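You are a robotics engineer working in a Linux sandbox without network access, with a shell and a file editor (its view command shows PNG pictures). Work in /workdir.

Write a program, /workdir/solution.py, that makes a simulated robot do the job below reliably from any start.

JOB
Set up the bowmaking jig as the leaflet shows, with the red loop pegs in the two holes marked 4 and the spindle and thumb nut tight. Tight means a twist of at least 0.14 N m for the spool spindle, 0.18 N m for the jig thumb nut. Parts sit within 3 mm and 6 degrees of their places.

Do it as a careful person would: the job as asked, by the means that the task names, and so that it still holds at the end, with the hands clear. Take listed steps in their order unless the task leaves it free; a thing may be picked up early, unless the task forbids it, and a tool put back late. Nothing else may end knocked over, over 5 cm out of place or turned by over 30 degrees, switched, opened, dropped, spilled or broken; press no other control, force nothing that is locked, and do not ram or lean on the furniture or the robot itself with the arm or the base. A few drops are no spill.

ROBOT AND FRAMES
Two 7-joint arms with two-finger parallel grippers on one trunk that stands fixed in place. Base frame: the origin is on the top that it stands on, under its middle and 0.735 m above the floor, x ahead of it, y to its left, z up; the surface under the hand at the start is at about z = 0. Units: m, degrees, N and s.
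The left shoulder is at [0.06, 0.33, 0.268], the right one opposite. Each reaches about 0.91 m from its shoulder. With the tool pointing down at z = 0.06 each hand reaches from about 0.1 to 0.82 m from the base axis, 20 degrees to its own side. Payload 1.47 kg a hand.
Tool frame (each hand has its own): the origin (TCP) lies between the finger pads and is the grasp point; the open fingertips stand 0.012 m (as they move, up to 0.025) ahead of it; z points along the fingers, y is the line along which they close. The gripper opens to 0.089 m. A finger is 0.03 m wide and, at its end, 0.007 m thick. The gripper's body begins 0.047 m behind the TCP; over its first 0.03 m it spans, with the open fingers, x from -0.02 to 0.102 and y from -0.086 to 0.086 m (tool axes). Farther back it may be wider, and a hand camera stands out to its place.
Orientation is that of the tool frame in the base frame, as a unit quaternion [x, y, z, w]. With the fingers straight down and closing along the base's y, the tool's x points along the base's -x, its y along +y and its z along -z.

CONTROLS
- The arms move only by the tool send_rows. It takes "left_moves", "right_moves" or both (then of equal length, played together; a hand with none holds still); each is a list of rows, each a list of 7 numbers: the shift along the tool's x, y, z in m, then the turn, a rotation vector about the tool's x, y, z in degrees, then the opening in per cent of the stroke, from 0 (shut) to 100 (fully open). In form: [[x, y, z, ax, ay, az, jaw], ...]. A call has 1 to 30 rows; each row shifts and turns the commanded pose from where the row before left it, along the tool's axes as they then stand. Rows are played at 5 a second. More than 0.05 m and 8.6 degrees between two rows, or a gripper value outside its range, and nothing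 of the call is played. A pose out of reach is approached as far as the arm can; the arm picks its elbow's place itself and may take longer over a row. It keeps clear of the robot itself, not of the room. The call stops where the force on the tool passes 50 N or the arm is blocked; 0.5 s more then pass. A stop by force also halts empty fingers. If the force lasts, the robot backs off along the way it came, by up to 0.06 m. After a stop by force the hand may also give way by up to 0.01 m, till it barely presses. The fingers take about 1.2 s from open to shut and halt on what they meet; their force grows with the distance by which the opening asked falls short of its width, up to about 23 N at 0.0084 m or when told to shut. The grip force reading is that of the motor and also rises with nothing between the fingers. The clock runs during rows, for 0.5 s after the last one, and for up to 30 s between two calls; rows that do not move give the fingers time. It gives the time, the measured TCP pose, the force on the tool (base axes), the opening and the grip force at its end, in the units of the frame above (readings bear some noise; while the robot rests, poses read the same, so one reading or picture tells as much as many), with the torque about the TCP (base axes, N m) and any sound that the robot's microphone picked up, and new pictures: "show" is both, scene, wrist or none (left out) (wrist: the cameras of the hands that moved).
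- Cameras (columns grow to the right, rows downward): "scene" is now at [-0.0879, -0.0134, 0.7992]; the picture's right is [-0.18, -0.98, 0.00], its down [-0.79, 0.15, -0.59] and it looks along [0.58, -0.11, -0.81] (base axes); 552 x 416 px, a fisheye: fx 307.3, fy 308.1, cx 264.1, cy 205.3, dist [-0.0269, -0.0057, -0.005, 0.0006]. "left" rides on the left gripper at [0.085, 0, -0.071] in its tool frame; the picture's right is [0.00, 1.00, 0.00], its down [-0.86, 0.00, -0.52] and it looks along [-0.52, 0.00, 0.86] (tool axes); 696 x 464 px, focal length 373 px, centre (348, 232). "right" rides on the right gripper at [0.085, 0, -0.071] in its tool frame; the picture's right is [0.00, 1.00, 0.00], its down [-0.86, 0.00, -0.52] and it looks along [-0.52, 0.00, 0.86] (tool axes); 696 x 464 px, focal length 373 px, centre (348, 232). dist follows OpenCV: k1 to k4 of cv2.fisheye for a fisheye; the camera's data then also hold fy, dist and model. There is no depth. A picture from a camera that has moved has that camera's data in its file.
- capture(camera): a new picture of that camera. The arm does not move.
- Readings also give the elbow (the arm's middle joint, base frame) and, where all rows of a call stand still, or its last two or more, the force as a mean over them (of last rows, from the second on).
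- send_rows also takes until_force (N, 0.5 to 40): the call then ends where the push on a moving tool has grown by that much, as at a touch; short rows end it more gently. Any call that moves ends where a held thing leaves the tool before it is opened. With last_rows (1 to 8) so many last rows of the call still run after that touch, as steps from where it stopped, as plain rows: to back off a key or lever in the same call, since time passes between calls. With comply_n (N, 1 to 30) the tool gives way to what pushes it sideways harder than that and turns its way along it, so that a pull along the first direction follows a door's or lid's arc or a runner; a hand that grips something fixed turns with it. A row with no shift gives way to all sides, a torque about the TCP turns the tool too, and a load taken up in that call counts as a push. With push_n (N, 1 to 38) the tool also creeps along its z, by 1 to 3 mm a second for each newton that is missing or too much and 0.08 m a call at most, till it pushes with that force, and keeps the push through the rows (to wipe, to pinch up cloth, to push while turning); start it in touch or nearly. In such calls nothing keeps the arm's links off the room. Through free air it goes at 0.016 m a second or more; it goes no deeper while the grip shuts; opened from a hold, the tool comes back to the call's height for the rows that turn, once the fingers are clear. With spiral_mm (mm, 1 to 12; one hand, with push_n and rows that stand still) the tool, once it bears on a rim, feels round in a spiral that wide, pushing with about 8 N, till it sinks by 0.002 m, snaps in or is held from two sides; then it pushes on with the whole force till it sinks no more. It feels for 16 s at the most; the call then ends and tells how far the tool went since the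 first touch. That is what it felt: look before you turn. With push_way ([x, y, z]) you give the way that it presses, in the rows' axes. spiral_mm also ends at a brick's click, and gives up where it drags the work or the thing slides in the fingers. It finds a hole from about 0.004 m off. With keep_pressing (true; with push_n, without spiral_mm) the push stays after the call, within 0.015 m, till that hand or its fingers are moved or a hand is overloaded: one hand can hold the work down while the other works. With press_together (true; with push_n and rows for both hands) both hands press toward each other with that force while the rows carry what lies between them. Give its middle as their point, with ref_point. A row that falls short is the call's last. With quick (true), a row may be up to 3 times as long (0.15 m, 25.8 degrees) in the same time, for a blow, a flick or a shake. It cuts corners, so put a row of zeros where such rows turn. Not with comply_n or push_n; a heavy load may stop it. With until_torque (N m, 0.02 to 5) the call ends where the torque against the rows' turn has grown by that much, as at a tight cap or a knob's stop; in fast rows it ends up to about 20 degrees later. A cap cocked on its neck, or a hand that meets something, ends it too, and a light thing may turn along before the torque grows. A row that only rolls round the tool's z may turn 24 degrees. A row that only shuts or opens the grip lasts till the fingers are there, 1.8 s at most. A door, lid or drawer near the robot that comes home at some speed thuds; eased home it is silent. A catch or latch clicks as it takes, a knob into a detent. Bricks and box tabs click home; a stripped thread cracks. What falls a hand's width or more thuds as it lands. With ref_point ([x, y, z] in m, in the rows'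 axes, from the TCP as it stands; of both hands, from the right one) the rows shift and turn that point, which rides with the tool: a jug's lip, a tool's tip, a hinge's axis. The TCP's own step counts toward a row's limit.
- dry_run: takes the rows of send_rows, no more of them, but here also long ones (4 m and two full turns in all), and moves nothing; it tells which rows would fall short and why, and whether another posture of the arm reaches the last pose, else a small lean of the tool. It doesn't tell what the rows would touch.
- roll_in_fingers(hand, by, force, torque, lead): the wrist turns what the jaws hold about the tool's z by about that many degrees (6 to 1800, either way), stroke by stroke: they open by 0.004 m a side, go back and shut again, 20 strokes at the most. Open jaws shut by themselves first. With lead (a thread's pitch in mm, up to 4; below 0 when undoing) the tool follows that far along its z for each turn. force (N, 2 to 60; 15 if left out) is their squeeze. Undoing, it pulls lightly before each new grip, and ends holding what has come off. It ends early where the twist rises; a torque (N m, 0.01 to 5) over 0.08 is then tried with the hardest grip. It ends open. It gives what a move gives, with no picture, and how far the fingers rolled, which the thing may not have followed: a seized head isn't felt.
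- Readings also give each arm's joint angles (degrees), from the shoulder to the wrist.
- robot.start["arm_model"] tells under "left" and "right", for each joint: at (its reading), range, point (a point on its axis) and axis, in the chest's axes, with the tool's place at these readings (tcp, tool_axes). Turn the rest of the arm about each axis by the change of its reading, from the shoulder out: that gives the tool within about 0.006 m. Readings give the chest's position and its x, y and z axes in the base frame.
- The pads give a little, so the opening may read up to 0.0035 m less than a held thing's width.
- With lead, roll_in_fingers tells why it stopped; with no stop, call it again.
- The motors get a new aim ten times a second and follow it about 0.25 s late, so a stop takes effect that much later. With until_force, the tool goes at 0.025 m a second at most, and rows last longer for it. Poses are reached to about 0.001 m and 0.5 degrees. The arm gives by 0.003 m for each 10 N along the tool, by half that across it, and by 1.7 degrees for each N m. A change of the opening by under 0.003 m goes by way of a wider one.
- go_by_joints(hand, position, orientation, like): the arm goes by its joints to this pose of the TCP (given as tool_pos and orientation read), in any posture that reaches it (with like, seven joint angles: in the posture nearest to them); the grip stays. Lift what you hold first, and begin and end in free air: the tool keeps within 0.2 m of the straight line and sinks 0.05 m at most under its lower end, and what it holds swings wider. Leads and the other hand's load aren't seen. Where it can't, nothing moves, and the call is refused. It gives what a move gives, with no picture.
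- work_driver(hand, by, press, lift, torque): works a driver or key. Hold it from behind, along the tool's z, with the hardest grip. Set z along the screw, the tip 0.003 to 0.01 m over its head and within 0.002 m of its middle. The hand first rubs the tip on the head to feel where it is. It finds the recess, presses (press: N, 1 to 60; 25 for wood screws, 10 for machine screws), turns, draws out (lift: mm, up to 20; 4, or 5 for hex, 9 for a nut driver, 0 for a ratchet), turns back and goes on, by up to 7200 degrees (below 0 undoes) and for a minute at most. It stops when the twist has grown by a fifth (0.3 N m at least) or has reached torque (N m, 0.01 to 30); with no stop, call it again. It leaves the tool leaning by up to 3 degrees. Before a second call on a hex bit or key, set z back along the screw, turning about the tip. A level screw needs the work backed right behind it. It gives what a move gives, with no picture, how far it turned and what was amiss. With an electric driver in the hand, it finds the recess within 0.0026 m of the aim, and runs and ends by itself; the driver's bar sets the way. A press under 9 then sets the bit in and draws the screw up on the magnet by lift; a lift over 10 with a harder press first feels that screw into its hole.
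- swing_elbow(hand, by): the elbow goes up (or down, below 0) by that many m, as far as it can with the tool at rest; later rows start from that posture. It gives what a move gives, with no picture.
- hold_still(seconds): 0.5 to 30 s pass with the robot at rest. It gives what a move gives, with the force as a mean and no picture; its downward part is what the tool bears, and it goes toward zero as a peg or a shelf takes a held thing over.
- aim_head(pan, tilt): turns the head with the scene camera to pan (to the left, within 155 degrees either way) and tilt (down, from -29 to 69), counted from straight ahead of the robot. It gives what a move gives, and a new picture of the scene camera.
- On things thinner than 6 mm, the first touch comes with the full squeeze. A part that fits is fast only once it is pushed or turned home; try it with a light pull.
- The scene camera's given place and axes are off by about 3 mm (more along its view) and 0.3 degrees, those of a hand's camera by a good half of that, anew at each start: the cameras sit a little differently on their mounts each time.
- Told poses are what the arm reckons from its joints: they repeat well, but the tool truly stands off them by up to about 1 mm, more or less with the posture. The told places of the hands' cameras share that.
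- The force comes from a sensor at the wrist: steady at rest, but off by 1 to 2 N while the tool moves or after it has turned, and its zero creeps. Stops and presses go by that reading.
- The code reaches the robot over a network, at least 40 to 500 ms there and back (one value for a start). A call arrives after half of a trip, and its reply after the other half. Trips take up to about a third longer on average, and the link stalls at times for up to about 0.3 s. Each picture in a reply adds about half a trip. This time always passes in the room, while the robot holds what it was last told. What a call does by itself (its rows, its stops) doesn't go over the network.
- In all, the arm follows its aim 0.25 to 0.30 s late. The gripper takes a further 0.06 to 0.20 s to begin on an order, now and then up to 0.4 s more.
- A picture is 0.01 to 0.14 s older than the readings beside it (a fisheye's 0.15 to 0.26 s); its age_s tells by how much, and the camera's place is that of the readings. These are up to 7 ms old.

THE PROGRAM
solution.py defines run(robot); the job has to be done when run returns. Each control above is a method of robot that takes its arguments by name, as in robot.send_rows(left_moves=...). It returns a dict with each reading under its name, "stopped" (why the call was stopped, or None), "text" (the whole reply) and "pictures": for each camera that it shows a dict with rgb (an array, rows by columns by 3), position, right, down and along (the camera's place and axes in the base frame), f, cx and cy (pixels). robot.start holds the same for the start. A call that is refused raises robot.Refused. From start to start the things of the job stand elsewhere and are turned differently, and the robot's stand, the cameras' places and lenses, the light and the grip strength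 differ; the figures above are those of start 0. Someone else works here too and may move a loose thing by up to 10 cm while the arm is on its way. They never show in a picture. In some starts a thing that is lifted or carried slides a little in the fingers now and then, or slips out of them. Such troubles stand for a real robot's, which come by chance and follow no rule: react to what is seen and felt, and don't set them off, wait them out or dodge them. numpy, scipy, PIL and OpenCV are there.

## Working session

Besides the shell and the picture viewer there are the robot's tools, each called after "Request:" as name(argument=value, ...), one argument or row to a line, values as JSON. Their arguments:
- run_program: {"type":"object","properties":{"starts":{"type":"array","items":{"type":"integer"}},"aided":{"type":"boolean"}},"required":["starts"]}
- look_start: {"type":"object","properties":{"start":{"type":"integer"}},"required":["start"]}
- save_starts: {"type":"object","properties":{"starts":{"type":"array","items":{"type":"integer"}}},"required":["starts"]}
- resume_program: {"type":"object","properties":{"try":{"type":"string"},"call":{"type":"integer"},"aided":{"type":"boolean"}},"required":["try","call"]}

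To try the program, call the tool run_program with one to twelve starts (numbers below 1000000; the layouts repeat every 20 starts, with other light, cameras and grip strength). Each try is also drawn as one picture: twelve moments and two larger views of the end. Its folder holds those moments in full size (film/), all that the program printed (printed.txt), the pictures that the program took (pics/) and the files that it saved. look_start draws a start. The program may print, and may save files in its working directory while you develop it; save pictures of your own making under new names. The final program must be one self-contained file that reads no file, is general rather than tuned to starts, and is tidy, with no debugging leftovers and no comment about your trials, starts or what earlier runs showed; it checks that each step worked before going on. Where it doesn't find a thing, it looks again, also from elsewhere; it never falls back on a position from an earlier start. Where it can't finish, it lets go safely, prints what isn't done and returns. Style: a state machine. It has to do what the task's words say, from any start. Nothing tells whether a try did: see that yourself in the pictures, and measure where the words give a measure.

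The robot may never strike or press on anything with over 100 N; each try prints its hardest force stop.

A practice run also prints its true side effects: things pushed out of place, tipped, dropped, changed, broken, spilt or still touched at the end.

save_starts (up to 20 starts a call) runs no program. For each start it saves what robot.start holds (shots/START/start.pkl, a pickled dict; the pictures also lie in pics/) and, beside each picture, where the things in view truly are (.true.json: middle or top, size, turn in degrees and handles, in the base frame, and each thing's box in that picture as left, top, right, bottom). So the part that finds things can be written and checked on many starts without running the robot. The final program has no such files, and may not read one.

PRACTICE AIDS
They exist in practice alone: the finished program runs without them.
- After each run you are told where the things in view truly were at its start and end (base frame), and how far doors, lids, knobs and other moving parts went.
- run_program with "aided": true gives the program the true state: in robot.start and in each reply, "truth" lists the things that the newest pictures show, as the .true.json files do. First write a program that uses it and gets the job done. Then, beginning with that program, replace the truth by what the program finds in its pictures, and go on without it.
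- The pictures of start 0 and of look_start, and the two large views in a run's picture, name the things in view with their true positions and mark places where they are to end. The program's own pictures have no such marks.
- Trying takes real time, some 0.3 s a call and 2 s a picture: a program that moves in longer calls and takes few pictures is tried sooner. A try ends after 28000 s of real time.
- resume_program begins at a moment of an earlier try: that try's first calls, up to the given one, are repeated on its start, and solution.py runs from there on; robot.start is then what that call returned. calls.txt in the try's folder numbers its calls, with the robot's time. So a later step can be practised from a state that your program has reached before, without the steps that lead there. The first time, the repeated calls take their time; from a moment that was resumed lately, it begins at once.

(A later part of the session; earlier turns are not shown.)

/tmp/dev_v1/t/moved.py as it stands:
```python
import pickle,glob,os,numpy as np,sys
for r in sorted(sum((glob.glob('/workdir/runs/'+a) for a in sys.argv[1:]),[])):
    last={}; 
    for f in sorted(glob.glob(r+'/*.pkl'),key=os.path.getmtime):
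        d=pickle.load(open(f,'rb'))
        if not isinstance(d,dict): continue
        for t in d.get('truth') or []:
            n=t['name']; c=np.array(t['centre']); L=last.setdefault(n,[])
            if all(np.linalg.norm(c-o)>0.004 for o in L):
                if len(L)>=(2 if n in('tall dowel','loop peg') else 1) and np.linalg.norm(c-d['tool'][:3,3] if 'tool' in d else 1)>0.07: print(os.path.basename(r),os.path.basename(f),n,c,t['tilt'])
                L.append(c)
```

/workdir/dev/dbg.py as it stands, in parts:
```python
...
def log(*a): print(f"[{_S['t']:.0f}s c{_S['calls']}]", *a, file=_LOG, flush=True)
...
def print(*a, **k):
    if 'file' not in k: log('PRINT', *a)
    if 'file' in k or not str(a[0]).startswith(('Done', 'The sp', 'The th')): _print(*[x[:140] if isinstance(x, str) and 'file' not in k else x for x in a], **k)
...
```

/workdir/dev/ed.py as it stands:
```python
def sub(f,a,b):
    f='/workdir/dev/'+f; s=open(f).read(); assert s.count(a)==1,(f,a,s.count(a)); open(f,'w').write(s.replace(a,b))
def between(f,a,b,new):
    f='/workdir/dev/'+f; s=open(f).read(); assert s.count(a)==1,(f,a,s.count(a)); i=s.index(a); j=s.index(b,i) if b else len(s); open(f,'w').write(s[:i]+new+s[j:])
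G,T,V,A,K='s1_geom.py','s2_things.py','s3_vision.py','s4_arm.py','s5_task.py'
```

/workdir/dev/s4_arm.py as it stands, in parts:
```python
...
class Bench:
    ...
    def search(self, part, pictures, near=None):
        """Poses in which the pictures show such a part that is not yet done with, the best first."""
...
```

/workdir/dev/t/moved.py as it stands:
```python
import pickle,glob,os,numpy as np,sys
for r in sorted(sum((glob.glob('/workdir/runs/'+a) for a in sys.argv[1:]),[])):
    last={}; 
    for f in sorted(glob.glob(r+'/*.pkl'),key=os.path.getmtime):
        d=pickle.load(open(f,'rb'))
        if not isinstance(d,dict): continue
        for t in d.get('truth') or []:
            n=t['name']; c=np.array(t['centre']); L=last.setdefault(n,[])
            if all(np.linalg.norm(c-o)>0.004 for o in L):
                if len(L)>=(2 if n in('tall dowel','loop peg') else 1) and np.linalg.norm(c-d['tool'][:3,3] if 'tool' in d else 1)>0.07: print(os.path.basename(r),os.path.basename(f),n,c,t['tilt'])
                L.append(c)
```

Request:
run_program(
  starts=[2,3,4,5,6,8,11,16,19,21,27,33],
  aided=true,
)

```text
start 2: the program ran to its end; ended at 1103 s after 498 calls; force stops 0; side effects: none; picture: runs/013_start2/film.png
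truly, at the start (base frame, m): tall dowel middle [0.481, 0.21, 0.072], turned -90.0 degrees; tall dowel middle [0.481, 0.15, 0.072], turned -90.0 degrees; loop peg middle [0.311, 0.08, 0.047], turned -90.0 degrees; loop peg middle [0.311, 0.02, 0.047], turned -90.0 degrees; wide ribbon spool middle [0.299, -0.38, 0.03], turned 144.0 degrees; tension washer middle [0.539, -0.109, 0.014], turned 58.0 degrees; spool spindle middle [0.258, -0.223, 0.047], turned 87.0 degrees; jig thumb nut middle [0.266, -0.023, 0.015], turned 135.0 degrees; bowmaking jig middle [0.43, -0.11, 0.027], turned -90.0 degrees; leaflet middle [0.684, -0.11, 0.142], turned -90.0 degrees; jig project board middle [0.498, -0.11, 0.015], turned -90.0 degrees
truly, at the end (base frame, m): tall dowel middle [0.439, -0.07, 0.078], turned -75.0 degrees; tall dowel middle [0.421, -0.07, 0.078], turned -60.0 degrees; loop peg middle [0.43, 0.032, 0.053], turned -45.0 degrees; loop peg middle [0.429, -0.172, 0.053], turned -150.0 degrees; wide ribbon spool middle [0.43, -0.255, 0.071], turned 154.0 degrees; tension washer middle [0.429, -0.255, 0.097], turned -23.0 degrees; spool spindle middle [0.429, -0.255, 0.074], turned 57.0 degrees; jig thumb nut middle [0.429, -0.255, 0.107], turned 51.0 degrees; thin jute mesh roll middle [0.638, 0.47, 0.031], turned 0.0 degrees
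PICK: the fingers did not close on the washer
The jig is set up.

start 3: the program ran to its end; ended at 1497 s after 780 calls; force stops 0; side effects: none; picture: runs/013_start3/film.png
truly, at the start (base frame, m): tall dowel middle [0.481, 0.36, 0.072], turned -90.0 degrees; tall dowel middle [0.481, 0.3, 0.072], turned -90.0 degrees; loop peg middle [0.311, 0.23, 0.047], turned -90.0 degrees; loop peg middle [0.311, 0.17, 0.047], turned -90.0 degrees; wide ribbon spool middle [0.399, -0.216, 0.03], turned -14.0 degrees; tension washer middle [0.278, -0.277, 0.014], turned 101.0 degrees; spool spindle middle [0.544, -0.021, 0.047], turned -56.0 degrees; jig thumb nut middle [0.352, -0.051, 0.015], turned -171.0 degrees; bowmaking jig middle [0.431, 0.04, 0.027], turned -90.0 degrees; jig project board middle [0.498, 0.04, 0.015], turned -90.0 degrees; leaflet middle [0.684, 0.04, 0.142], turned -90.0 degrees
truly, at the end (base frame, m): tall dowel middle [0.422, 0.08, 0.078], turned -91.0 degrees; tall dowel middle [0.44, 0.08, 0.078], turned -91.0 degrees; loop peg middle [0.43, 0.181, 0.053], turned -77.0 degrees; loop peg middle [0.43, -0.022, 0.053], turned -59.0 degrees; wide ribbon spool middle [0.431, -0.105, 0.071], turned -34.0 degrees; tension washer middle [0.431, -0.106, 0.097], turned 80.0 degrees; spool spindle middle [0.43, -0.105, 0.074], turned -118.0 degrees; jig thumb nut middle [0.43, -0.105, 0.107], turned 1.0 degrees; thin jute mesh roll middle [0.638, 0.62, 0.031], turned 0.0 degrees; bowmaking jig middle [0.43, 0.04, 0.027], turned -90.0 degrees
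The jig is set up.

start 4: the program ran to its end; ended at 1019 s after 483 calls; force stops 0; side effects: none; picture: runs/013_start4/film.png
truly, at the start (base frame, m): tall dowel middle [0.431, 0.26, 0.072], turned -90.0 degrees; tall dowel middle [0.431, 0.2, 0.072], turned -90.0 degrees; loop peg middle [0.261, 0.13, 0.047], turned -90.0 degrees; loop peg middle [0.261, 0.07, 0.047], turned -90.0 degrees; wide ribbon spool middle [0.39, -0.449, 0.03], turned -141.0 degrees; tension washer middle [0.153, -0.192, 0.011], turned -28.0 degrees; spool spindle middle [0.198, -0.25, 0.047], turned 75.0 degrees; jig thumb nut middle [0.202, -0.325, 0.015], turned 141.0 degrees; bowmaking jig middle [0.38, -0.06, 0.027], turned -90.0 degrees; jig project board middle [0.448, -0.06, 0.015], turned -90.0 degrees; leaflet middle [0.634, -0.06, 0.142], turned -90.0 degrees
truly, at the end (base frame, m): tall dowel middle [0.371, -0.02, 0.078], turned -77.0 degrees; loop peg middle [0.381, 0.081, 0.053], turned -45.0 degrees; loop peg middle [0.381, -0.121, 0.053], turned -148.0 degrees; wide ribbon spool middle [0.39, -0.449, 0.03], turned -141.0 degrees; tension washer middle [0.153, -0.192, 0.011], turned -28.0 degrees; spool spindle middle [0.198, -0.25, 0.047], turned 75.0 degrees; jig thumb nut middle [0.202, -0.325, 0.015], turned 141.0 degrees; thin jute mesh roll middle [0.588, 0.52, 0.031], turned 0.0 degrees
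LOCATE: left hand would fall short: row 5, 6, 7, 8, 9 (row 5: the arm would meet the other arm; short by 0.013 m and 12.0 degrees; no clear 
LOCATE: left hand would fall short: row 5, 6, 7, 8, 9 (row 5: the arm would meet the other arm; short by 0.011 m and 10.0 degrees; no clear 
LOCATE: left hand would fall short: row 5, 6, 7, 8, 9 (row 5: the arm would meet the other arm; short by 0.013 m and 12.0 degrees; no clear 
LOCATE: left hand would fall short: row 5, 6, 7, 8, 9 (row 5: the arm would meet the other arm; short by 0.013 m and 12.0 degrees; no clear 
LOCATE: left hand would fall short: row 5, 6, 7, 8, 9 (row 5: the arm would meet the other arm; short by 0.011 m and 10.0 degrees; no clear 
LOCATE: left hand would fall short: row 5, 6, 7, 8, 9 (row 5: the arm would meet the other arm; short by 0.014 m and 13.0 degrees; no clear 
LOCATE: left hand would fall short: row 5, 6, 7, 8, 9 (row 5: the arm would meet the other arm; short by 0.011 m and 10.0 degrees; no clear 
LOCATE: left hand would fall short: row 5, 6, 7, 8, 9 (row 5: the arm would meet the other arm; short by 0.012 m and 11.0 degrees; no clear 
LOCATE: left hand would fall short: row 5, 6, 7, 8, 9 (row 5: the arm would meet the other arm; short by 0.013 m and 11.0 degrees; no clear 
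Not done: spindle tight on the stud; spool on the spindle; washer on the spool; thumb nut tight on the spindle.

start 5: the program ran to its end; ended at 1334 s after 556 calls; force stops 0; side effects: none; picture: runs/013_start5/film.png
truly, at the start (base frame, m): tall dowel middle [0.431, 0.36, 0.072], turned -90.0 degrees; tall dowel middle [0.431, 0.3, 0.072], turned -90.0 degrees; loop peg middle [0.261, 0.23, 0.047], turned -90.0 degrees; loop peg middle [0.261, 0.17, 0.047], turned -90.0 degrees; wide ribbon spool middle [0.148, -0.134, 0.027], turned -116.0 degrees; tension washer middle [0.381, -0.217, 0.014], turned -8.0 degrees; spool spindle middle [0.361, -0.298, 0.047], turned -51.0 degrees; jig thumb nut middle [0.274, 0.028, 0.015], turned 52.0 degrees; bowmaking jig middle [0.381, 0.04, 0.027], turned -90.0 degrees; leaflet middle [0.634, 0.04, 0.142], turned -90.0 degrees; jig project board middle [0.448, 0.04, 0.015], turned -90.0 degrees
truly, at the end (base frame, m): tall dowel middle [0.39, 0.08, 0.078], turned -90.0 degrees; tall dowel middle [0.371, 0.08, 0.078], turned -90.0 degrees; loop peg middle [0.38, 0.182, 0.053], turned -60.0 degrees; loop peg middle [0.381, -0.022, 0.053], turned -166.0 degrees; wide ribbon spool middle [0.381, -0.105, 0.071], turned 122.0 degrees; tension washer middle [0.38, -0.105, 0.097], turned -28.0 degrees; spool spindle middle [0.38, -0.105, 0.074], turned -51.0 degrees; jig thumb nut middle [0.38, -0.105, 0.107], turned -46.0 degrees; thin jute mesh roll middle [0.588, 0.62, 0.031], turned 0.0 degrees; bowmaking jig middle [0.38, 0.04, 0.027], turned -90.0 degrees
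INSPECT: a dowel is no longer on its seat
The jig is set up.

start 6: the program ran to its end; ended at 1044 s after 658 calls; force stops 0; side effects: none; picture: runs/013_start6/film.png
truly, at the start (base frame, m): tall dowel middle [0.431, 0.31, 0.072], turned -90.0 degrees; tall dowel middle [0.431, 0.25, 0.072], turned -90.0 degrees; loop peg middle [0.261, 0.18, 0.047], turned -90.0 degrees; loop peg middle [0.261, 0.12, 0.047], turned -90.0 degrees; wide ribbon spool middle [0.355, -0.275, 0.03], turned 166.0 degrees; tension washer middle [0.265, 0.232, 0.014], turned 6.0 degrees; spool spindle middle [0.088, -0.182, 0.011], turned -138.0 degrees; jig thumb nut middle [0.241, -0.219, 0.015], turned -41.0 degrees; bowmaking jig middle [0.38, -0.01, 0.027], turned -90.0 degrees; leaflet middle [0.634, -0.01, 0.142], turned -90.0 degrees; jig project board middle [0.448, -0.01, 0.015], turned -90.0 degrees
truly, at the end (base frame, m): tall dowel middle [0.371, 0.03, 0.078], turned -90.0 degrees; loop peg middle [0.38, 0.132, 0.053], turned -60.0 degrees; loop peg middle [0.38, -0.072, 0.053], turned -149.0 degrees; wide ribbon spool middle [0.355, -0.275, 0.03], turned 166.0 degrees; tension washer middle [0.265, 0.232, 0.014], turned 6.0 degrees; spool spindle middle [0.088, -0.182, 0.011], turned -138.0 degrees; jig thumb nut middle [0.241, -0.219, 0.015], turned -41.0 degrees; thin jute mesh roll middle [0.588, 0.57, 0.031], turned 0.0 degrees
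LOCATE: no way across is clear
LOCATE: no way across is clear
CALIBRATE: it found no way there; nothing moved
LOCATE: no way across is clear
LOCATE: no way across is clear
LOCATE: no way across is clear
LOCATE: no way across is clear
LOCATE: no way across is clear
LOCATE: no way across is clear
Not done: spindle tight on the stud; spool on the spindle; washer on the spool; thumb nut tight on the spindle.

start 8: the program ran to its end; ended at 1254 s after 588 calls; force stops 0; side effects: none; picture: runs/013_start8/film.png
truly, at the start (base frame, m): tall dowel middle [0.481, 0.36, 0.072], turned -90.0 degrees; tall dowel middle [0.481, 0.3, 0.072], turned -90.0 degrees; loop peg middle [0.311, 0.23, 0.047], turned -90.0 degrees; loop peg middle [0.311, 0.17, 0.047], turned -90.0 degrees; wide ribbon spool middle [0.515, -0.345, 0.03], turned -18.0 degrees; tension washer middle [0.204, 0.018, 0.011], turned -86.0 degrees; spool spindle middle [0.55, 0.054, 0.047], turned 38.0 degrees; jig thumb nut middle [0.265, -0.155, 0.015], turned 75.0 degrees; bowmaking jig middle [0.431, 0.04, 0.027], turned -90.0 degrees; jig project board middle [0.498, 0.04, 0.015], turned -90.0 degrees; leaflet middle [0.684, 0.04, 0.142], turned -90.0 degrees
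truly, at the end (base frame, m): tall dowel middle [0.439, 0.08, 0.078], turned -90.0 degrees; tall dowel middle [0.421, 0.08, 0.078], turned -91.0 degrees; loop peg middle [0.43, 0.182, 0.053], turned -76.0 degrees; loop peg middle [0.43, -0.022, 0.053], turned -57.0 degrees; wide ribbon spool middle [0.431, -0.105, 0.071], turned -18.0 degrees; tension washer middle [0.43, -0.105, 0.097], turned -73.0 degrees; jig thumb nut middle [0.43, -0.105, 0.107], turned 18.0 degrees; thin jute mesh roll middle [0.638, 0.62, 0.031], turned 0.0 degrees; bowmaking jig middle [0.43, 0.04, 0.027], turned -90.0 degrees
PICK: the washer is stuck
The jig is set up.

start 11: the program ran to its end; ended at 1129 s after 560 calls; force stops 0; side effects: none; picture: runs/013_start11/film.png
truly, at the start (base frame, m): tall dowel middle [0.431, 0.36, 0.072], turned -90.0 degrees; tall dowel middle [0.431, 0.3, 0.072], turned -90.0 degrees; loop peg middle [0.261, 0.23, 0.047], turned -90.0 degrees; loop peg middle [0.261, 0.17, 0.047], turned -90.0 degrees; wide ribbon spool middle [0.289, -0.251, 0.03], turned 149.0 degrees; tension washer middle [0.306, -0.338, 0.014], turned -106.0 degrees; spool spindle middle [0.363, -0.302, 0.047], turned 145.0 degrees; jig thumb nut middle [0.156, -0.036, 0.013], turned -45.0 degrees; bowmaking jig middle [0.381, 0.04, 0.027], turned -90.0 degrees; leaflet middle [0.634, 0.04, 0.142], turned -90.0 degrees; jig project board middle [0.448, 0.04, 0.015], turned -90.0 degrees
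truly, at the end (base frame, m): tall dowel middle [0.371, 0.08, 0.078], turned -91.0 degrees; loop peg middle [0.38, 0.182, 0.053], turned -60.0 degrees; loop peg middle [0.38, -0.022, 0.053], turned -166.0 degrees; wide ribbon spool middle [0.381, -0.105, 0.071], turned 134.0 degrees; tension washer middle [0.38, -0.104, 0.097], turned -108.0 degrees; jig thumb nut middle [0.155, -0.035, 0.013], turned -42.0 degrees; thin jute mesh roll middle [0.588, 0.62, 0.031], turned 0.0 degrees; bowmaking jig middle [0.38, 0.04, 0.027], turned -90.0 degrees
SET_DOWN: no way across is clear
SET_DOWN: no way across is clear
SET_DOWN: no way across is clear
SET_DOWN: no way across is clear
SET_DOWN: no way across is clear
SET_DOWN: no way across is clear
SET_DOWN: no way across is clear
SET_DOWN: no way across is clear
SET_DOWN: no way across is clear
Not done: thumb nut tight on the spindle.

start 16: the program ran to its end; ended at 1298 s after 563 calls; force stops 0; side effects: none; picture: runs/013_start16/film.png
truly, at the start (base frame, m): tall dowel middle [0.431, 0.41, 0.072], turned -90.0 degrees; tall dowel middle [0.431, 0.35, 0.072], turned -90.0 degrees; loop peg middle [0.261, 0.28, 0.047], turned -90.0 degrees; loop peg middle [0.261, 0.22, 0.047], turned -90.0 degrees; wide ribbon spool middle [0.185, -0.136, 0.03], turned -99.0 degrees; tension washer middle [0.255, 0.361, 0.014], turned -112.0 degrees; spool spindle middle [0.499, -0.102, 0.047], turned -76.0 degrees; jig thumb nut middle [0.193, 0.193, 0.015], turned -56.0 degrees; leaflet middle [0.634, 0.09, 0.142], turned -90.0 degrees; jig project board middle [0.448, 0.09, 0.015], turned -90.0 degrees; bowmaking jig middle [0.381, 0.09, 0.027], turned -90.0 degrees
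truly, at the end (base frame, m): tall dowel middle [0.389, 0.13, 0.078], turned -102.0 degrees; tall dowel middle [0.371, 0.13, 0.078], turned -90.0 degrees; loop peg middle [0.38, 0.232, 0.053], turned -78.0 degrees; loop peg middle [0.38, 0.029, 0.053], turned -60.0 degrees; wide ribbon spool middle [0.381, -0.056, 0.071], turned -27.0 degrees; tension washer middle [0.381, -0.055, 0.097], turned -8.0 degrees; spool spindle middle [0.38, -0.055, 0.074], turned -151.0 degrees; jig thumb nut middle [0.38, -0.055, 0.107], turned -156.0 degrees; bowmaking jig middle [0.38, 0.09, 0.027], turned -90.0 degrees; leaflet middle [0.634, 0.09, 0.142], turned -90.0 degrees; jig project board middle [0.448, 0.09, 0.015], turned -90.0 degrees; thin jute mesh roll middle [0.588, 0.67, 0.031], turned 0.0 degrees
MEASURE: right hand would fall short: row 1 (row 1: the arm is stretched; short by 0.053 m and 0.0 degrees; another posture of the arm reach
The jig is set up.

start 19: the program ran to its end; ended at 1482 s after 794 calls; force stops 0; side effects: none; picture: runs/013_start19/film.png
truly, at the start (base frame, m): tall dowel middle [0.431, 0.26, 0.072], turned -90.0 degrees; tall dowel middle [0.431, 0.2, 0.072], turned -90.0 degrees; loop peg middle [0.261, 0.13, 0.047], turned -90.0 degrees; loop peg middle [0.261, 0.07, 0.047], turned -90.0 degrees; wide ribbon spool middle [0.217, -0.046, 0.03], turned -44.0 degrees; tension washer middle [0.252, -0.278, 0.014], turned -36.0 degrees; spool spindle middle [0.302, -0.412, 0.047], turned 28.0 degrees; jig thumb nut middle [0.25, -0.385, 0.015], turned -149.0 degrees; bowmaking jig middle [0.38, -0.06, 0.027], turned -90.0 degrees; leaflet middle [0.634, -0.06, 0.142], turned -90.0 degrees; jig project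 board middle [0.448, -0.06, 0.015], turned -90.0 degrees
truly, at the end (base frame, m): tall dowel middle [0.389, -0.02, 0.078], turned -75.0 degrees; tall dowel middle [0.371, -0.02, 0.078], turned -75.0 degrees; loop peg middle [0.38, 0.082, 0.053], turned -45.0 degrees; loop peg middle [0.38, -0.121, 0.053], turned -150.0 degrees; wide ribbon spool middle [0.381, -0.205, 0.071], turned -108.0 degrees; tension washer middle [0.379, -0.205, 0.097], turned 34.0 degrees; spool spindle middle [0.38, -0.205, 0.074], turned 43.0 degrees; jig thumb nut middle [0.38, -0.205, 0.107], turned -138.0 degrees; thin jute mesh roll middle [0.588, 0.52, 0.031], turned 0.0 degrees
The jig is set up.

start 21: the program ran to its end; ended at 1767 s after 1181 calls; force stops 0; side effects: none; picture: runs/013_start21/film.png
truly, at the start (base frame, m): tall dowel middle [0.431, 0.26, 0.072], turned -90.0 degrees; tall dowel middle [0.431, 0.2, 0.072], turned -90.0 degrees; loop peg middle [0.261, 0.13, 0.047], turned -90.0 degrees; loop peg middle [0.261, 0.07, 0.047], turned -90.0 degrees; wide ribbon spool middle [0.32, -0.438, 0.03], turned 84.0 degrees; tension washer middle [0.173, -0.292, 0.014], turned 25.0 degrees; spool spindle middle [0.504, -0.048, 0.047], turned -169.0 degrees; jig thumb nut middle [0.265, -0.281, 0.015], turned 61.0 degrees; bowmaking jig middle [0.38, -0.06, 0.027], turned -90.0 degrees; jig project board middle [0.448, -0.06, 0.015], turned -90.0 degrees; leaflet middle [0.634, -0.06, 0.142], turned -90.0 degrees
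truly, at the end (base frame, m): tall dowel middle [0.371, -0.02, 0.078], turned -79.0 degrees; tall dowel middle [0.389, -0.02, 0.078], turned -77.0 degrees; loop peg middle [0.379, -0.122, 0.053], turned -118.0 degrees; loop peg middle [0.38, 0.082, 0.053], turned -148.0 degrees; wide ribbon spool middle [0.38, -0.205, 0.071], turned 100.0 degrees; tension washer middle [0.173, -0.292, 0.014], turned 25.0 degrees; jig thumb nut middle [0.265, -0.281, 0.015], turned 61.0 degrees; thin jute mesh roll middle [0.588, 0.52, 0.031], turned 0.0 degrees
INSERT: the part does not go in
LOCATE: it found no way there; nothing moved
LOCATE: it found no way there; nothing moved
LOCATE: it found no way there; nothing moved
LOCATE: it found no way there; nothing moved
LOCATE: it found no way there; nothing moved
LOCATE: it found no way there; nothing moved
LOCATE: it found no way there; nothing moved
LOCATE: it found no way there; nothing moved
LOCATE: it found no way there; nothing moved
Not done: washer on the spool; thumb nut tight on the spindle.

start 27: the program ran to its end; ended at 1157 s after 516 calls; force stops 0; side effects: none; picture: runs/013_start27/film.png
truly, at the start (base frame, m): tall dowel middle [0.481, 0.31, 0.072], turned -90.0 degrees; tall dowel middle [0.481, 0.25, 0.072], turned -90.0 degrees; loop peg middle [0.311, 0.18, 0.047], turned -90.0 degrees; loop peg middle [0.311, 0.12, 0.047], turned -90.0 degrees; wide ribbon spool middle [0.534, -0.169, 0.03], turned -106.0 degrees; tension washer middle [0.294, -0.256, 0.014], turned -136.0 degrees; spool spindle middle [0.44, -0.321, 0.047], turned 36.0 degrees; jig thumb nut middle [0.237, -0.12, 0.015], turned 110.0 degrees; bowmaking jig middle [0.43, -0.01, 0.027], turned -90.0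 degrees; jig project board middle [0.498, -0.01, 0.015], turned -90.0 degrees; leaflet middle [0.684, -0.01, 0.142], turned -90.0 degrees
truly, at the end (base frame, m): tall dowel middle [0.44, 0.03, 0.078], turned -90.0 degrees; tall dowel middle [0.422, 0.03, 0.078], turned -75.0 degrees; loop peg middle [0.43, 0.131, 0.053], turned -59.0 degrees; loop peg middle [0.431, -0.072, 0.053], turned -150.0 degrees; wide ribbon spool middle [0.43, -0.155, 0.071], turned -169.0 degrees; tension washer middle [0.431, -0.155, 0.097], turned -173.0 degrees; spool spindle middle [0.43, -0.155, 0.074], turned 36.0 degrees; jig thumb nut middle [0.43, -0.155, 0.107], turned 46.0 degrees; thin jute mesh roll middle [0.638, 0.57, 0.031], turned 0.0 degrees
The jig is set up.

start 33: the program ran to its end; ended at 1118 s after 509 calls; force stops 0; side effects: none; picture: runs/013_start33/film.png
truly, at the start (base frame, m): tall dowel middle [0.431, 0.31, 0.072], turned -90.0 degrees; tall dowel middle [0.431, 0.25, 0.072], turned -90.0 degrees; loop peg middle [0.261, 0.18, 0.047], turned -90.0 degrees; loop peg middle [0.261, 0.12, 0.047], turned -90.0 degrees; wide ribbon spool middle [0.179, -0.07, 0.03], turned 85.0 degrees; tension washer middle [0.236, -0.2, 0.014], turned -2.0 degrees; spool spindle middle [0.361, -0.394, 0.047], turned -9.0 degrees; jig thumb nut middle [0.185, 0.008, 0.015], turned 118.0 degrees; bowmaking jig middle [0.38, -0.01, 0.027], turned -90.0 degrees; jig project board middle [0.448, -0.01, 0.015], turned -90.0 degrees; leaflet middle [0.634, -0.01, 0.142], turned -90.0 degrees
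truly, at the end (base frame, m): tall dowel middle [0.389, 0.03, 0.078], turned -91.0 degrees; tall dowel middle [0.372, 0.03, 0.078], turned -75.0 degrees; loop peg middle [0.38, 0.131, 0.053], turned -60.0 degrees; loop peg middle [0.38, -0.072, 0.053], turned -150.0 degrees; wide ribbon spool middle [0.381, -0.155, 0.071], turned 9.0 degrees; tension washer middle [0.38, -0.154, 0.097], turned 52.0 degrees; jig thumb nut middle [0.38, -0.155, 0.107], turned -21.0 degrees; thin jute mesh roll middle [0.588, 0.57, 0.031], turned 0.0 degrees
PICK: no way across is clear
PICK: no way across is clear
The jig is set up.
```

```bash
cd /workdir; pkill -f 'while true; do date'; sed -n '13,24p' /tmp/mon.txt
cat > dev/t/stat.py <<'E'
import re,sys,glob,numpy as np
rows={}
for r in sorted(glob.glob(f'/workdir/runs/{sys.argv[1]}_start*'),key=lambda r:int(r.split('start')[1])):
    out=[]; state=part=None; pokes=[]; side=''
    for l in open(r+'/log.txt'):
        t=l.split('] ',1)[1].rstrip() if '] ' in l else ''
        m=re.match(r'([A-Z_]{4,}) ?(.*)',t)
        if m and m[1]!='PRINT':
            if pokes and m[1] not in('MEASURE','INSERT'):
                out.append(f"{part[:3]}{side[0].upper()}{len(pokes)}({pokes[-1][0]:+.1f},{pokes[-1][1]:+.1f})"); rows.setdefault(part,[]).append([len(pokes),*pokes[-1][:2]]); pokes=[]
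            state,part=m[1],m[2]
        if 'look' in t: side=t.split()[2]
        m=re.search(r'foot \[(.*?)\]',t)
        if m and state=='INSERT': pokes.append(list(map(float,m[1].split())))
    print(r.split('start')[1],' '.join(out))
for k,v in rows.items(): v=np.array(v); print(k,len(v),'tries',v[:,0].mean().round(1),v[:,0].max(),'mean',v[:,1:].mean(0).round(2),'sd',v[:,1:].std(0).round(2))
E
python3 dev/t/stat.py 013; grep -hE "NOTE|ELBOW" runs/013_*/log.txt | cut -c1-200 | head -20; python3 dev/t/moved.py '013_*' | grep -vE "0\.078\] 0|0\.053\] 0|0\.074\] 0|0\.071\] 0|0\.097\] 0|0\.107\] 0" | head
```

```text
00:26:36
Mem:            3987        2268        1344          13         599        1718
%CPU   RSS CMD
00:28:36
Mem:            3987        2094        1614          13         504        1892
%CPU   RSS CMD
2 dowL1(-0.2,-0.3) dowL1(-0.0,-0.1) looR1(+0.2,-0.6) looL1(-0.2,+0.1) spiR1(+0.0,-0.1) spoR1(+0.4,-0.0) wasR1(-0.0,+0.0) thuR1(-0.2,-0.5)
3 dowL1(+0.2,+0.0) dowL1(-0.3,-0.2) looL6(+0.5,+0.3) looL21(-1.6,+0.8) spiR5(-0.6,-0.6) spoR9(-0.9,+0.1) wasR1(+0.0,-0.3) thuR2(-0.7,-0.0)
4 dowL3(+0.4,+0.2) dowL1(+0.2,-0.1) looR1(-0.1,+0.0) looL1(-0.1,-0.5)
5 dowL4(-0.2,-0.1) dowL1(+0.2,-0.1) looR1(+0.1,+0.2) looL2(-0.3,-0.0) spiR1(+0.3,-0.1) spoR1(+0.8,-0.0) wasR1(-0.3,-0.3) thuR1(-0.0,-0.5)
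6 dowL5(-0.3,+0.9) dowL3(-1.4,+0.6) looR16(-0.5,-0.7) looL1(-0.1,+0.1)
8 dowL1(-0.2,+0.3) dowL4(-1.0,-0.0) looL2(-0.0,-0.2) looL5(-0.3,+0.2) spiR1(-0.0,-0.1) spoR2(+0.7,+0.4) wasR1(+0.6,+0.1) thuR1(+0.2,+0.2)
11 dowL6(-1.2,+0.4) looR12(-0.2,-0.6) looL1(-0.1,-0.3) spiR1(-0.7,-0.7) spoR2(+0.5,+0.1) wasR2(-0.1,-0.4)
16 dowL5(-0.9,+0.3) dowL2(-0.8,+0.2) looL2(-0.1,+0.1) looL5(-0.2,-0.4) spiR1(-0.1,-0.2) spoL1(+0.7,-1.0) wasR1(+0.3,+0.5) thuR1(+0.0,-0.1)
19 dowL3(-0.3,-0.2) dowL1(+0.1,-0.6) looR12(+0.1,-0.6) looL24(-1.3,-0.4) spiR4(-0.5,-1.2) spoR2(+0.8,+0.2) wasL1(-0.1,-0.4) thuR1(-0.2,-0.8)
21 dowL23(-1.3,-0.5) dowL5(-0.0,-0.3) looR26(-1.4,-0.3) looR10(-0.3,-0.9) looR2(+0.0,-0.3) spiR7(-1.2,-1.3) spoR4(-0.4,+0.1)
27 dowL1(+0.4,-0.0) dowL1(+0.2,+0.5) looR1(-0.5,+0.9) looL8(+0.1,+0.1) spiR1(+0.2,+0.2) spoR3(-0.6,+0.2) wasR1(+0.5,+0.1) thuR1(-0.3,+0.7)
33 dowL1(-0.2,+0.1) dowL1(+0.1,-0.4) looR2(+0.3,-0.5) looL1(-0.3,-0.5) spiR2(-0.3,-0.5) spoR1(+1.1,-0.1) wasL1(-0.5,-0.1) thuR1(+0.4,-0.3)
dowel 23 tries 3.3 23.0 mean [-0.28  0.03] sd [0.54 0.36]
loop peg 25 tries 6.6 26.0 mean [-0.25 -0.16] sd [0.49 0.44]
spindle 10 tries 2.4 7.0 mean [-0.29 -0.46] sd [0.44 0.47]
spool 10 tries 2.6 9.0 mean [0.31 0.  ] sd [0.65 0.36]
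washer 9 tries 1.1 2.0 mean [ 0.04 -0.09] sd [0.34 0.28]
thumb nut 8 tries 1.1 2.0 mean [-0.1  -0.16] sd [0.31 0.44]
013_start16 p055.pkl tension washer [0.239 0.051 0.014] 0
013_start19 p071.pkl jig thumb nut [ 0.462 -0.419  0.015] 0
013_start2 p052.pkl tension washer [ 0.536 -0.182  0.014] 0
013_start21 p053.pkl loop peg [ 0.461 -0.34   0.042] 0
013_start27 p053.pkl tension washer [ 0.287 -0.201  0.014] 0
013_start5 p047.pkl wide ribbon spool [ 0.24 -0.06  0.03] 0
013_start8 p055.pkl tension washer [0.29  0.    0.014] 0
013_start8 p058.pkl tension washer [0.301 0.002 0.014] 0
```

```bash
cd /workdir && grep -h -A4 "TIGHTEN" runs/013_*/log.txt | grep -E "roll|touch" | sed 's/the twist at the wrist //; s/fingers rolled: //' | cut -c1-150 | head -60; grep -h "seated" runs/013_*/log.txt | awk '{print $4,$5,$6,$7,$8}' | sed 's/\[.*//' | sort | awk '{k=$1; if($1=="loop"||$1=="thumb"){k=$2;q=$5;ok=$3}else{q=$4;ok=$2}; a[k]=a[k]" "q (ok=="False"?"!":"")} END{for(k in a)print k,a[k]}' | cut -c1-420
```

```text
[896s c428]   roll 0.21000000000000002 ['10.0', 'strokes: 2', 'stopped: rose to the torque asked for'] [0.3802, -0.1043, 0.0671] J7 -15.0
[796s c362]   roll 0.21000000000000002 ['1.0', 'strokes: 2', 'stopped: rose to the torque asked for'] [0.3795, -0.0555, 0.0672] J7 -23.0
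[1273s c548]   roll 0.25 ['1.0', 'strokes: 2', 'stopped: rose to the torque asked for'] [0.3795, -0.0552, 0.1276] J7 -17.8
[1025s c598]   roll 0.21000000000000002 ['1.0', 'strokes: 2', 'stopped: rose to the torque asked for'] [0.3804, -0.2039, 0.0673] J7 133.3
[1462s c779]   roll 0.25 ['10.0', 'strokes: 2', 'stopped: rose to the torque asked for'] [0.3805, -0.2052, 0.1265] J7 39.6
[636s c288]   roll 0.21000000000000002 ['1.0', 'strokes: 2', 'stopped: rose to the torque asked for'] [0.4296, -0.2549, 0.0672] J7 -57.9
[1084s c483]   roll 0.25 ['1.0', 'strokes: 2', 'stopped: rose to the torque asked for'] [0.4299, -0.2553, 0.1285] J7 -37.7
[1384s c930]   roll 0.21000000000000002 ['1.0', 'strokes: 2', 'stopped: rose to the torque asked for'] [0.3798, -0.204, 0.0673] J7 -35.6
[728s c340]   roll 0.21000000000000002 ['2.0', 'strokes: 2', 'stopped: rose to the torque asked for'] [0.4307, -0.1564, 0.0675] J7 -39.4
[1136s c501]   roll 0.25 ['1.0', 'strokes: 2', 'stopped: rose to the torque asked for'] [0.4306, -0.1558, 0.1297] J7 -14.8
[1004s c562]   roll 0.21000000000000002 ['1.0', 'strokes: 2', 'stopped: rose to the torque asked for'] [0.4298, -0.105, 0.0665] J7 -37.0
[1476s c765]   roll 0.25 ['1.0', 'strokes: 2', 'stopped: rose to the torque asked for'] [0.43, -0.1048, 0.128] J7 -2.6
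[644s c288]   roll 0.21000000000000002 ['1.0', 'strokes: 2', 'stopped: rose to the torque asked for'] [0.3807, -0.1544, 0.0671] J7 -30.7
[1097s c494]   roll 0.25 ['10.0', 'strokes: 2', 'stopped: rose to the torque asked for'] [0.3798, -0.1553, 0.1267] J7 145.4
[761s c315]   roll 0.21000000000000002 ['1.0', 'strokes: 2', 'stopped: rose to the torque asked for'] [0.3797, -0.1042, 0.0677] J7 -30.1
[1240s c499]   roll 0.25 ['1.0', 'strokes: 2', 'stopped: rose to the torque asked for'] [0.3796, -0.1051, 0.1274] J7 -26.7
[724s c346]   roll 0.21000000000000002 ['1.0', 'strokes: 2', 'stopped: rose to the torque asked for'] [0.4302, -0.1047, 0.0673] J7 -27.5
[1232s c573]   roll 0.25 ['1.0', 'strokes: 2', 'stopped: rose to the torque asked for'] [0.4301, -0.1048, 0.1279] J7 -13.4
spindle  0.52 0.58 0.63 0.65 0.65 0.65 0.65 0.66 0.66 0.69
washer  0.51 0.56 0.59 0.6 0.61 0.61 0.64 0.64 0.65
nut  0.6 0.61 0.62 0.64 0.65 0.67 0.68 0.69
dowel  0.52! 0.44 0.47 0.47 0.48 0.49 0.5 0.53 0.53 0.53 0.53 0.53 0.54 0.54 0.54 0.55 0.55 0.55 0.56 0.57 0.58 0.58 0.6 0.6 0.61 0.61 0.61 0.61 0.61 0.61 0.62 0.63 0.64 0.64 0.65 0.65 0.66 0.66 0.67 0.67 0.68 0.7 0.73
spool  0.54 0.57 0.57 0.57 0.62 0.63 0.63 0.65 0.65 0.66
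peg  0.51 0.53 0.59 0.59 0.6 0.61 0.61 0.62 0.62 0.63 0.63 0.64 0.64 0.65 0.66 0.66 0.68 0.69 0.7 0.7 0.71 0.71 0.71 0.72 0.72 0.73 0.73 0.73 0.74 0.75 0.76 0.76 0.76 0.77 0.78 0.79 0.79 0.8 0.81 0.83
```

```bash
cd /workdir && f(){ awk "/PICK $2/{n++} n==$3" runs/013_start$1/log.txt | awk '/CHECK|RECOVER/{exit} {print}' | grep -E "held|jig|touch|shut|look" | sed -E 's/ J \[.*//; s/touch \[[^]]*\] z [0-9.]*//; s/^\[[0-9]*s c[0-9]*\] *//' | cut -c1-110 | head -$4; }; echo 19; f 19 "loop peg" 2 58; echo 21; f 21 "dowel" 1 50
```

```text
19
look p037 left [0.26  0.13  0.118]
shut 0.0159 24.9
look p038 left [0.38  0.072 0.116]
held [ 0.2 -0.  56.3] lean 0.1 e-t [-0.1  0.5 -0.1] tilt 0
jig 0.8 [381.7 -18.8  35.9] 0.32
foot [-0.3 -9.6 -0.5] F [ 0.1 -0.3  0.3]
look p039 left [0.381 0.073 0.095]
held [-0.1 -0.1 55.8] lean 0.2 e-t [-0.7  0.8 -0.2] tilt 0
jig 0.81 [382.1 -18.5  35.9] 0.32
foot [ 0.  -0.  -0.6] F [-0.3 -0.3  0.1]
foot [-0.2 -0.  -0.6] F [-0.3 -0.1  0.2]
foot [0.9 0.  0.1] F [0.1 0.4 0.2]
foot [-0.7 -0.6 -1.4] F [-0.1  0.1  0.1]
look p040 left [0.381 0.073 0.117]
held [-0.2 -0.1 56.2] lean 0.3 e-t [ 0.4  0.5 -0.3] tilt 0
jig 0.8 [381.6 -18.7  35.9] 0.32
foot [  0.2 -10.7  -0.4] F [ 0.2 -0.3  0.3]
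look p041 left [0.381 0.072 0.094]
held [-0.6 -0.1 55.9] lean 0.4 e-t [-0.2  0.3 -0.4] tilt 0
jig 0.81 [381.9 -18.5  35.9] 0.36
foot [-0.7 -0.1 -1.1] F [ 0.3 -0.1  0.2]
foot [-0.   1.2  0.1] F [0.5 0.2 0.3]
foot [-1.6 -0.8 -4.3] F [ 0.2 -1.6 -0.8]
foot [ -1.3  -0.7 -10.1] F [ 0.4 -2.7 -0.9]
foot [ -1.5  -0.6 -13.1] F [ 0.6 -3.5 -0.8]
foot [-1.4 -0.5 -1.2] F [-0.2 -0.4  0.7]
look p042 left [0.381 0.073 0.116]
held [-0.8 -0.1 56.7] lean 0.7 e-t [-0.9  0.5 -1.2] tilt 0
jig 0.78 [381.8 -18.7  35.9] 0.33
foot [  0.5 -11.2  -0.8] F [ 0.3 -0.6  0.3]
look p043 left [0.382 0.072 0.095]
held [-1.1  0.  55.9] lean 1.4 e-t [-0.2  0.5 -0.3] tilt 1
jig 0.78 [381.9 -18.4  35.9] 0.35
foot [ 1.3 -0.4 -0. ] F [0.3 0.3 0.3]
foot [-0.9  0.7 -0. ] F [0.3 0.2 0.7]
foot [ 1.1 -1.3 -0. ] F [ 0.2 -0.2  0.4]
foot [1.5 0.3 0.1] F [-0.2 -0.1  0.1]
look p044 left [0.38  0.074 0.116]
held [-1.7  0.  56.3] lean 2.0 e-t [-0.3  0.6 -0.9] tilt 2
jig 0.78 [381.8 -18.6  35.9] 0.38
foot [ -0.  -10.6  -0.4] F [0.6 0.6 0.6]
look p045 left [0.381 0.073 0.095]
held [-1.5  0.  55.9] lean 2.0 e-t [ 0.2  0.6 -0.1] tilt 2
jig 0.8 [381.8 -18.5  35.9] 0.38
foot [ 0.3 -1.2 -0.1] F [0.  0.  0.2]
foot [-1.6  0.8 -0. ] F [-0.4 -0.4  0.3]
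foot [ 1.2  1.  -0.1] F [0.2 0.6 0.3]
foot [ 2.3 -0.7 -0. ] F [-0.1 -0.2  0.7]
look p046 left [0.38  0.073 0.117]
held [-1.6  0.  56.1] lean 2.2 e-t [-0.7  0.5 -0. ] tilt 2
jig 0.76 [381.6 -18.8  35.9] 0.33
foot [  1.1 -10.4  -0.1] F [-0.3 -0.4  0.3]
look p047 left [0.381 0.072 0.094]
held [-1.1 -0.  56. ] lean 2.1 e-t [ 0.3  0.3 -0.5] tilt 2
jig 0.8 [381.8 -18.7  35.9] 0.34
foot [-2.1 -0.5 -2.5] F [ 1.6 -0.7 -0.9]
foot [ 3.1  0.6 -0.1] F [0.3 0.  0.9]
foot [-0.8 -2.9 -0.2] F [-0.1 -0.4  0.3]
21
look p015 left [0.43  0.261 0.169]
shut 0.01 24.4
look p016 left [ 0.371 -0.029  0.16 ]
held [ -1.3  -0.7 102.1] lean 0.6 e-t [-2.  -0.  -4.6] tilt 0
jig 0.57 [380.1 -19.4  36. ] -0.17
foot [  0.  -10.8  -4.9] F [0.  0.1 0.7]
look p017 left [ 0.372 -0.03   0.136]
held [-2.6 -1.  97.2] lean 1.9 e-t [-1.8  0.4  0. ] tilt 1
jig 0.58 [380.1 -19.3  36. ] -0.18
foot [0.6 0.5 0.1] F [-0.3 -0.1  0.5]
foot [-0.3 -0.1  0.5] F [0.  0.3 0.6]
foot [ 1.3 -0.4  0.7] F [ 0.  -0.2  0.4]
foot [-2.3  0.2 -0.7] F [-0.3 -0.1  0.4]
look p018 left [ 0.37  -0.03   0.158]
held [ -3.   -1.  105.4] lean 1.7 e-t [-1.9  0.6 -7. ] tilt 2
jig 0.59 [380.5 -19.   36. ] -0.1
foot [ 0.4 -9.7 -7.4] F [-0.1  0.   0.5]
look p019 left [ 0.371 -0.029  0.137]
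held [-3.3 -1.2 98. ] lean 2.1 e-t [-1.5  0.7  0. ] tilt 2
jig 0.59 [380.2 -18.8  36. ] -0.07
foot [-0.4  0.3 -0.2] F [ 0.  -0.2  0.4]
foot [-0.9 -1.3 -0.1] F [-0.3 -0.2  0.6]
foot [-1.  0. -0.] F [0.1 0.  0.3]
foot [ 0.4 -0.5 -0.1] F [-0.1  0.   0.7]
look p020 left [ 0.37 -0.03  0.16]
held [ -2.2  -1.  103.1] lean 0.9 e-t [-2.1  0.6 -4.6] tilt 2
jig 0.58 [380.4 -18.9  36. ] -0.13
foot [ 0.5 -9.8 -5.1] F [0.1 0.2 0.7]
look p021 left [ 0.372 -0.028  0.137]
held [-3.2 -1.  97.9] lean 1.2 e-t [-2.9  1.2  0.1] tilt 1
jig 0.59 [380.1 -19.2  36. ] -0.21
foot [1.2 0.8 0.1] F [-0.2  0.1  0.7]
foot [-0.6  1.  -0.2] F [ 0.  -0.1  0.2]
foot [ 1.5 -0.   0.2] F [0.1 0.2 0.4]
foot [-2.  -0.  -0.7] F [-0.5  0.3  0.4]
look p022 left [ 0.373 -0.03   0.159]
held [ -2.4  -1.3 102.9] lean 0.2 e-t [-3.3  1.2 -5.3] tilt 1
jig 0.59 [380.  -19.2  36. ] -0.18
foot [ -0.2 -10.2  -4.9] F [-0.1  0.3  0.5]
look p023 left [ 0.373 -0.03   0.137]
held [-3.3 -1.1 98. ] lean 0.8 e-t [-3.4  1.   0.1] tilt 0
jig 0.58 [380.3 -19.3  36. ] -0.18
foot [-0.2 -1.5 -0.2] F [-0.1  0.4  0.5]
foot [ 2.4  0.3 -0. ] F [0.  0.  0.5]
foot [-2.3  0.6 -0.9] F [-0.4  0.   0. ]
foot [ 0.4  1.9 -0. ] F [0.2 0.  0.5]
look p024 left [ 0.372 -0.03   0.158]
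held [ -2.5  -1.2 102.9] lean -0.2 e-t [-3.6  1.  -4.5] tilt 0
jig 0.58 [380.1 -19.2  36. ] -0.2
foot [ 1.4 -9.6 -4.7] F [0.1 0.1 0.6]
```

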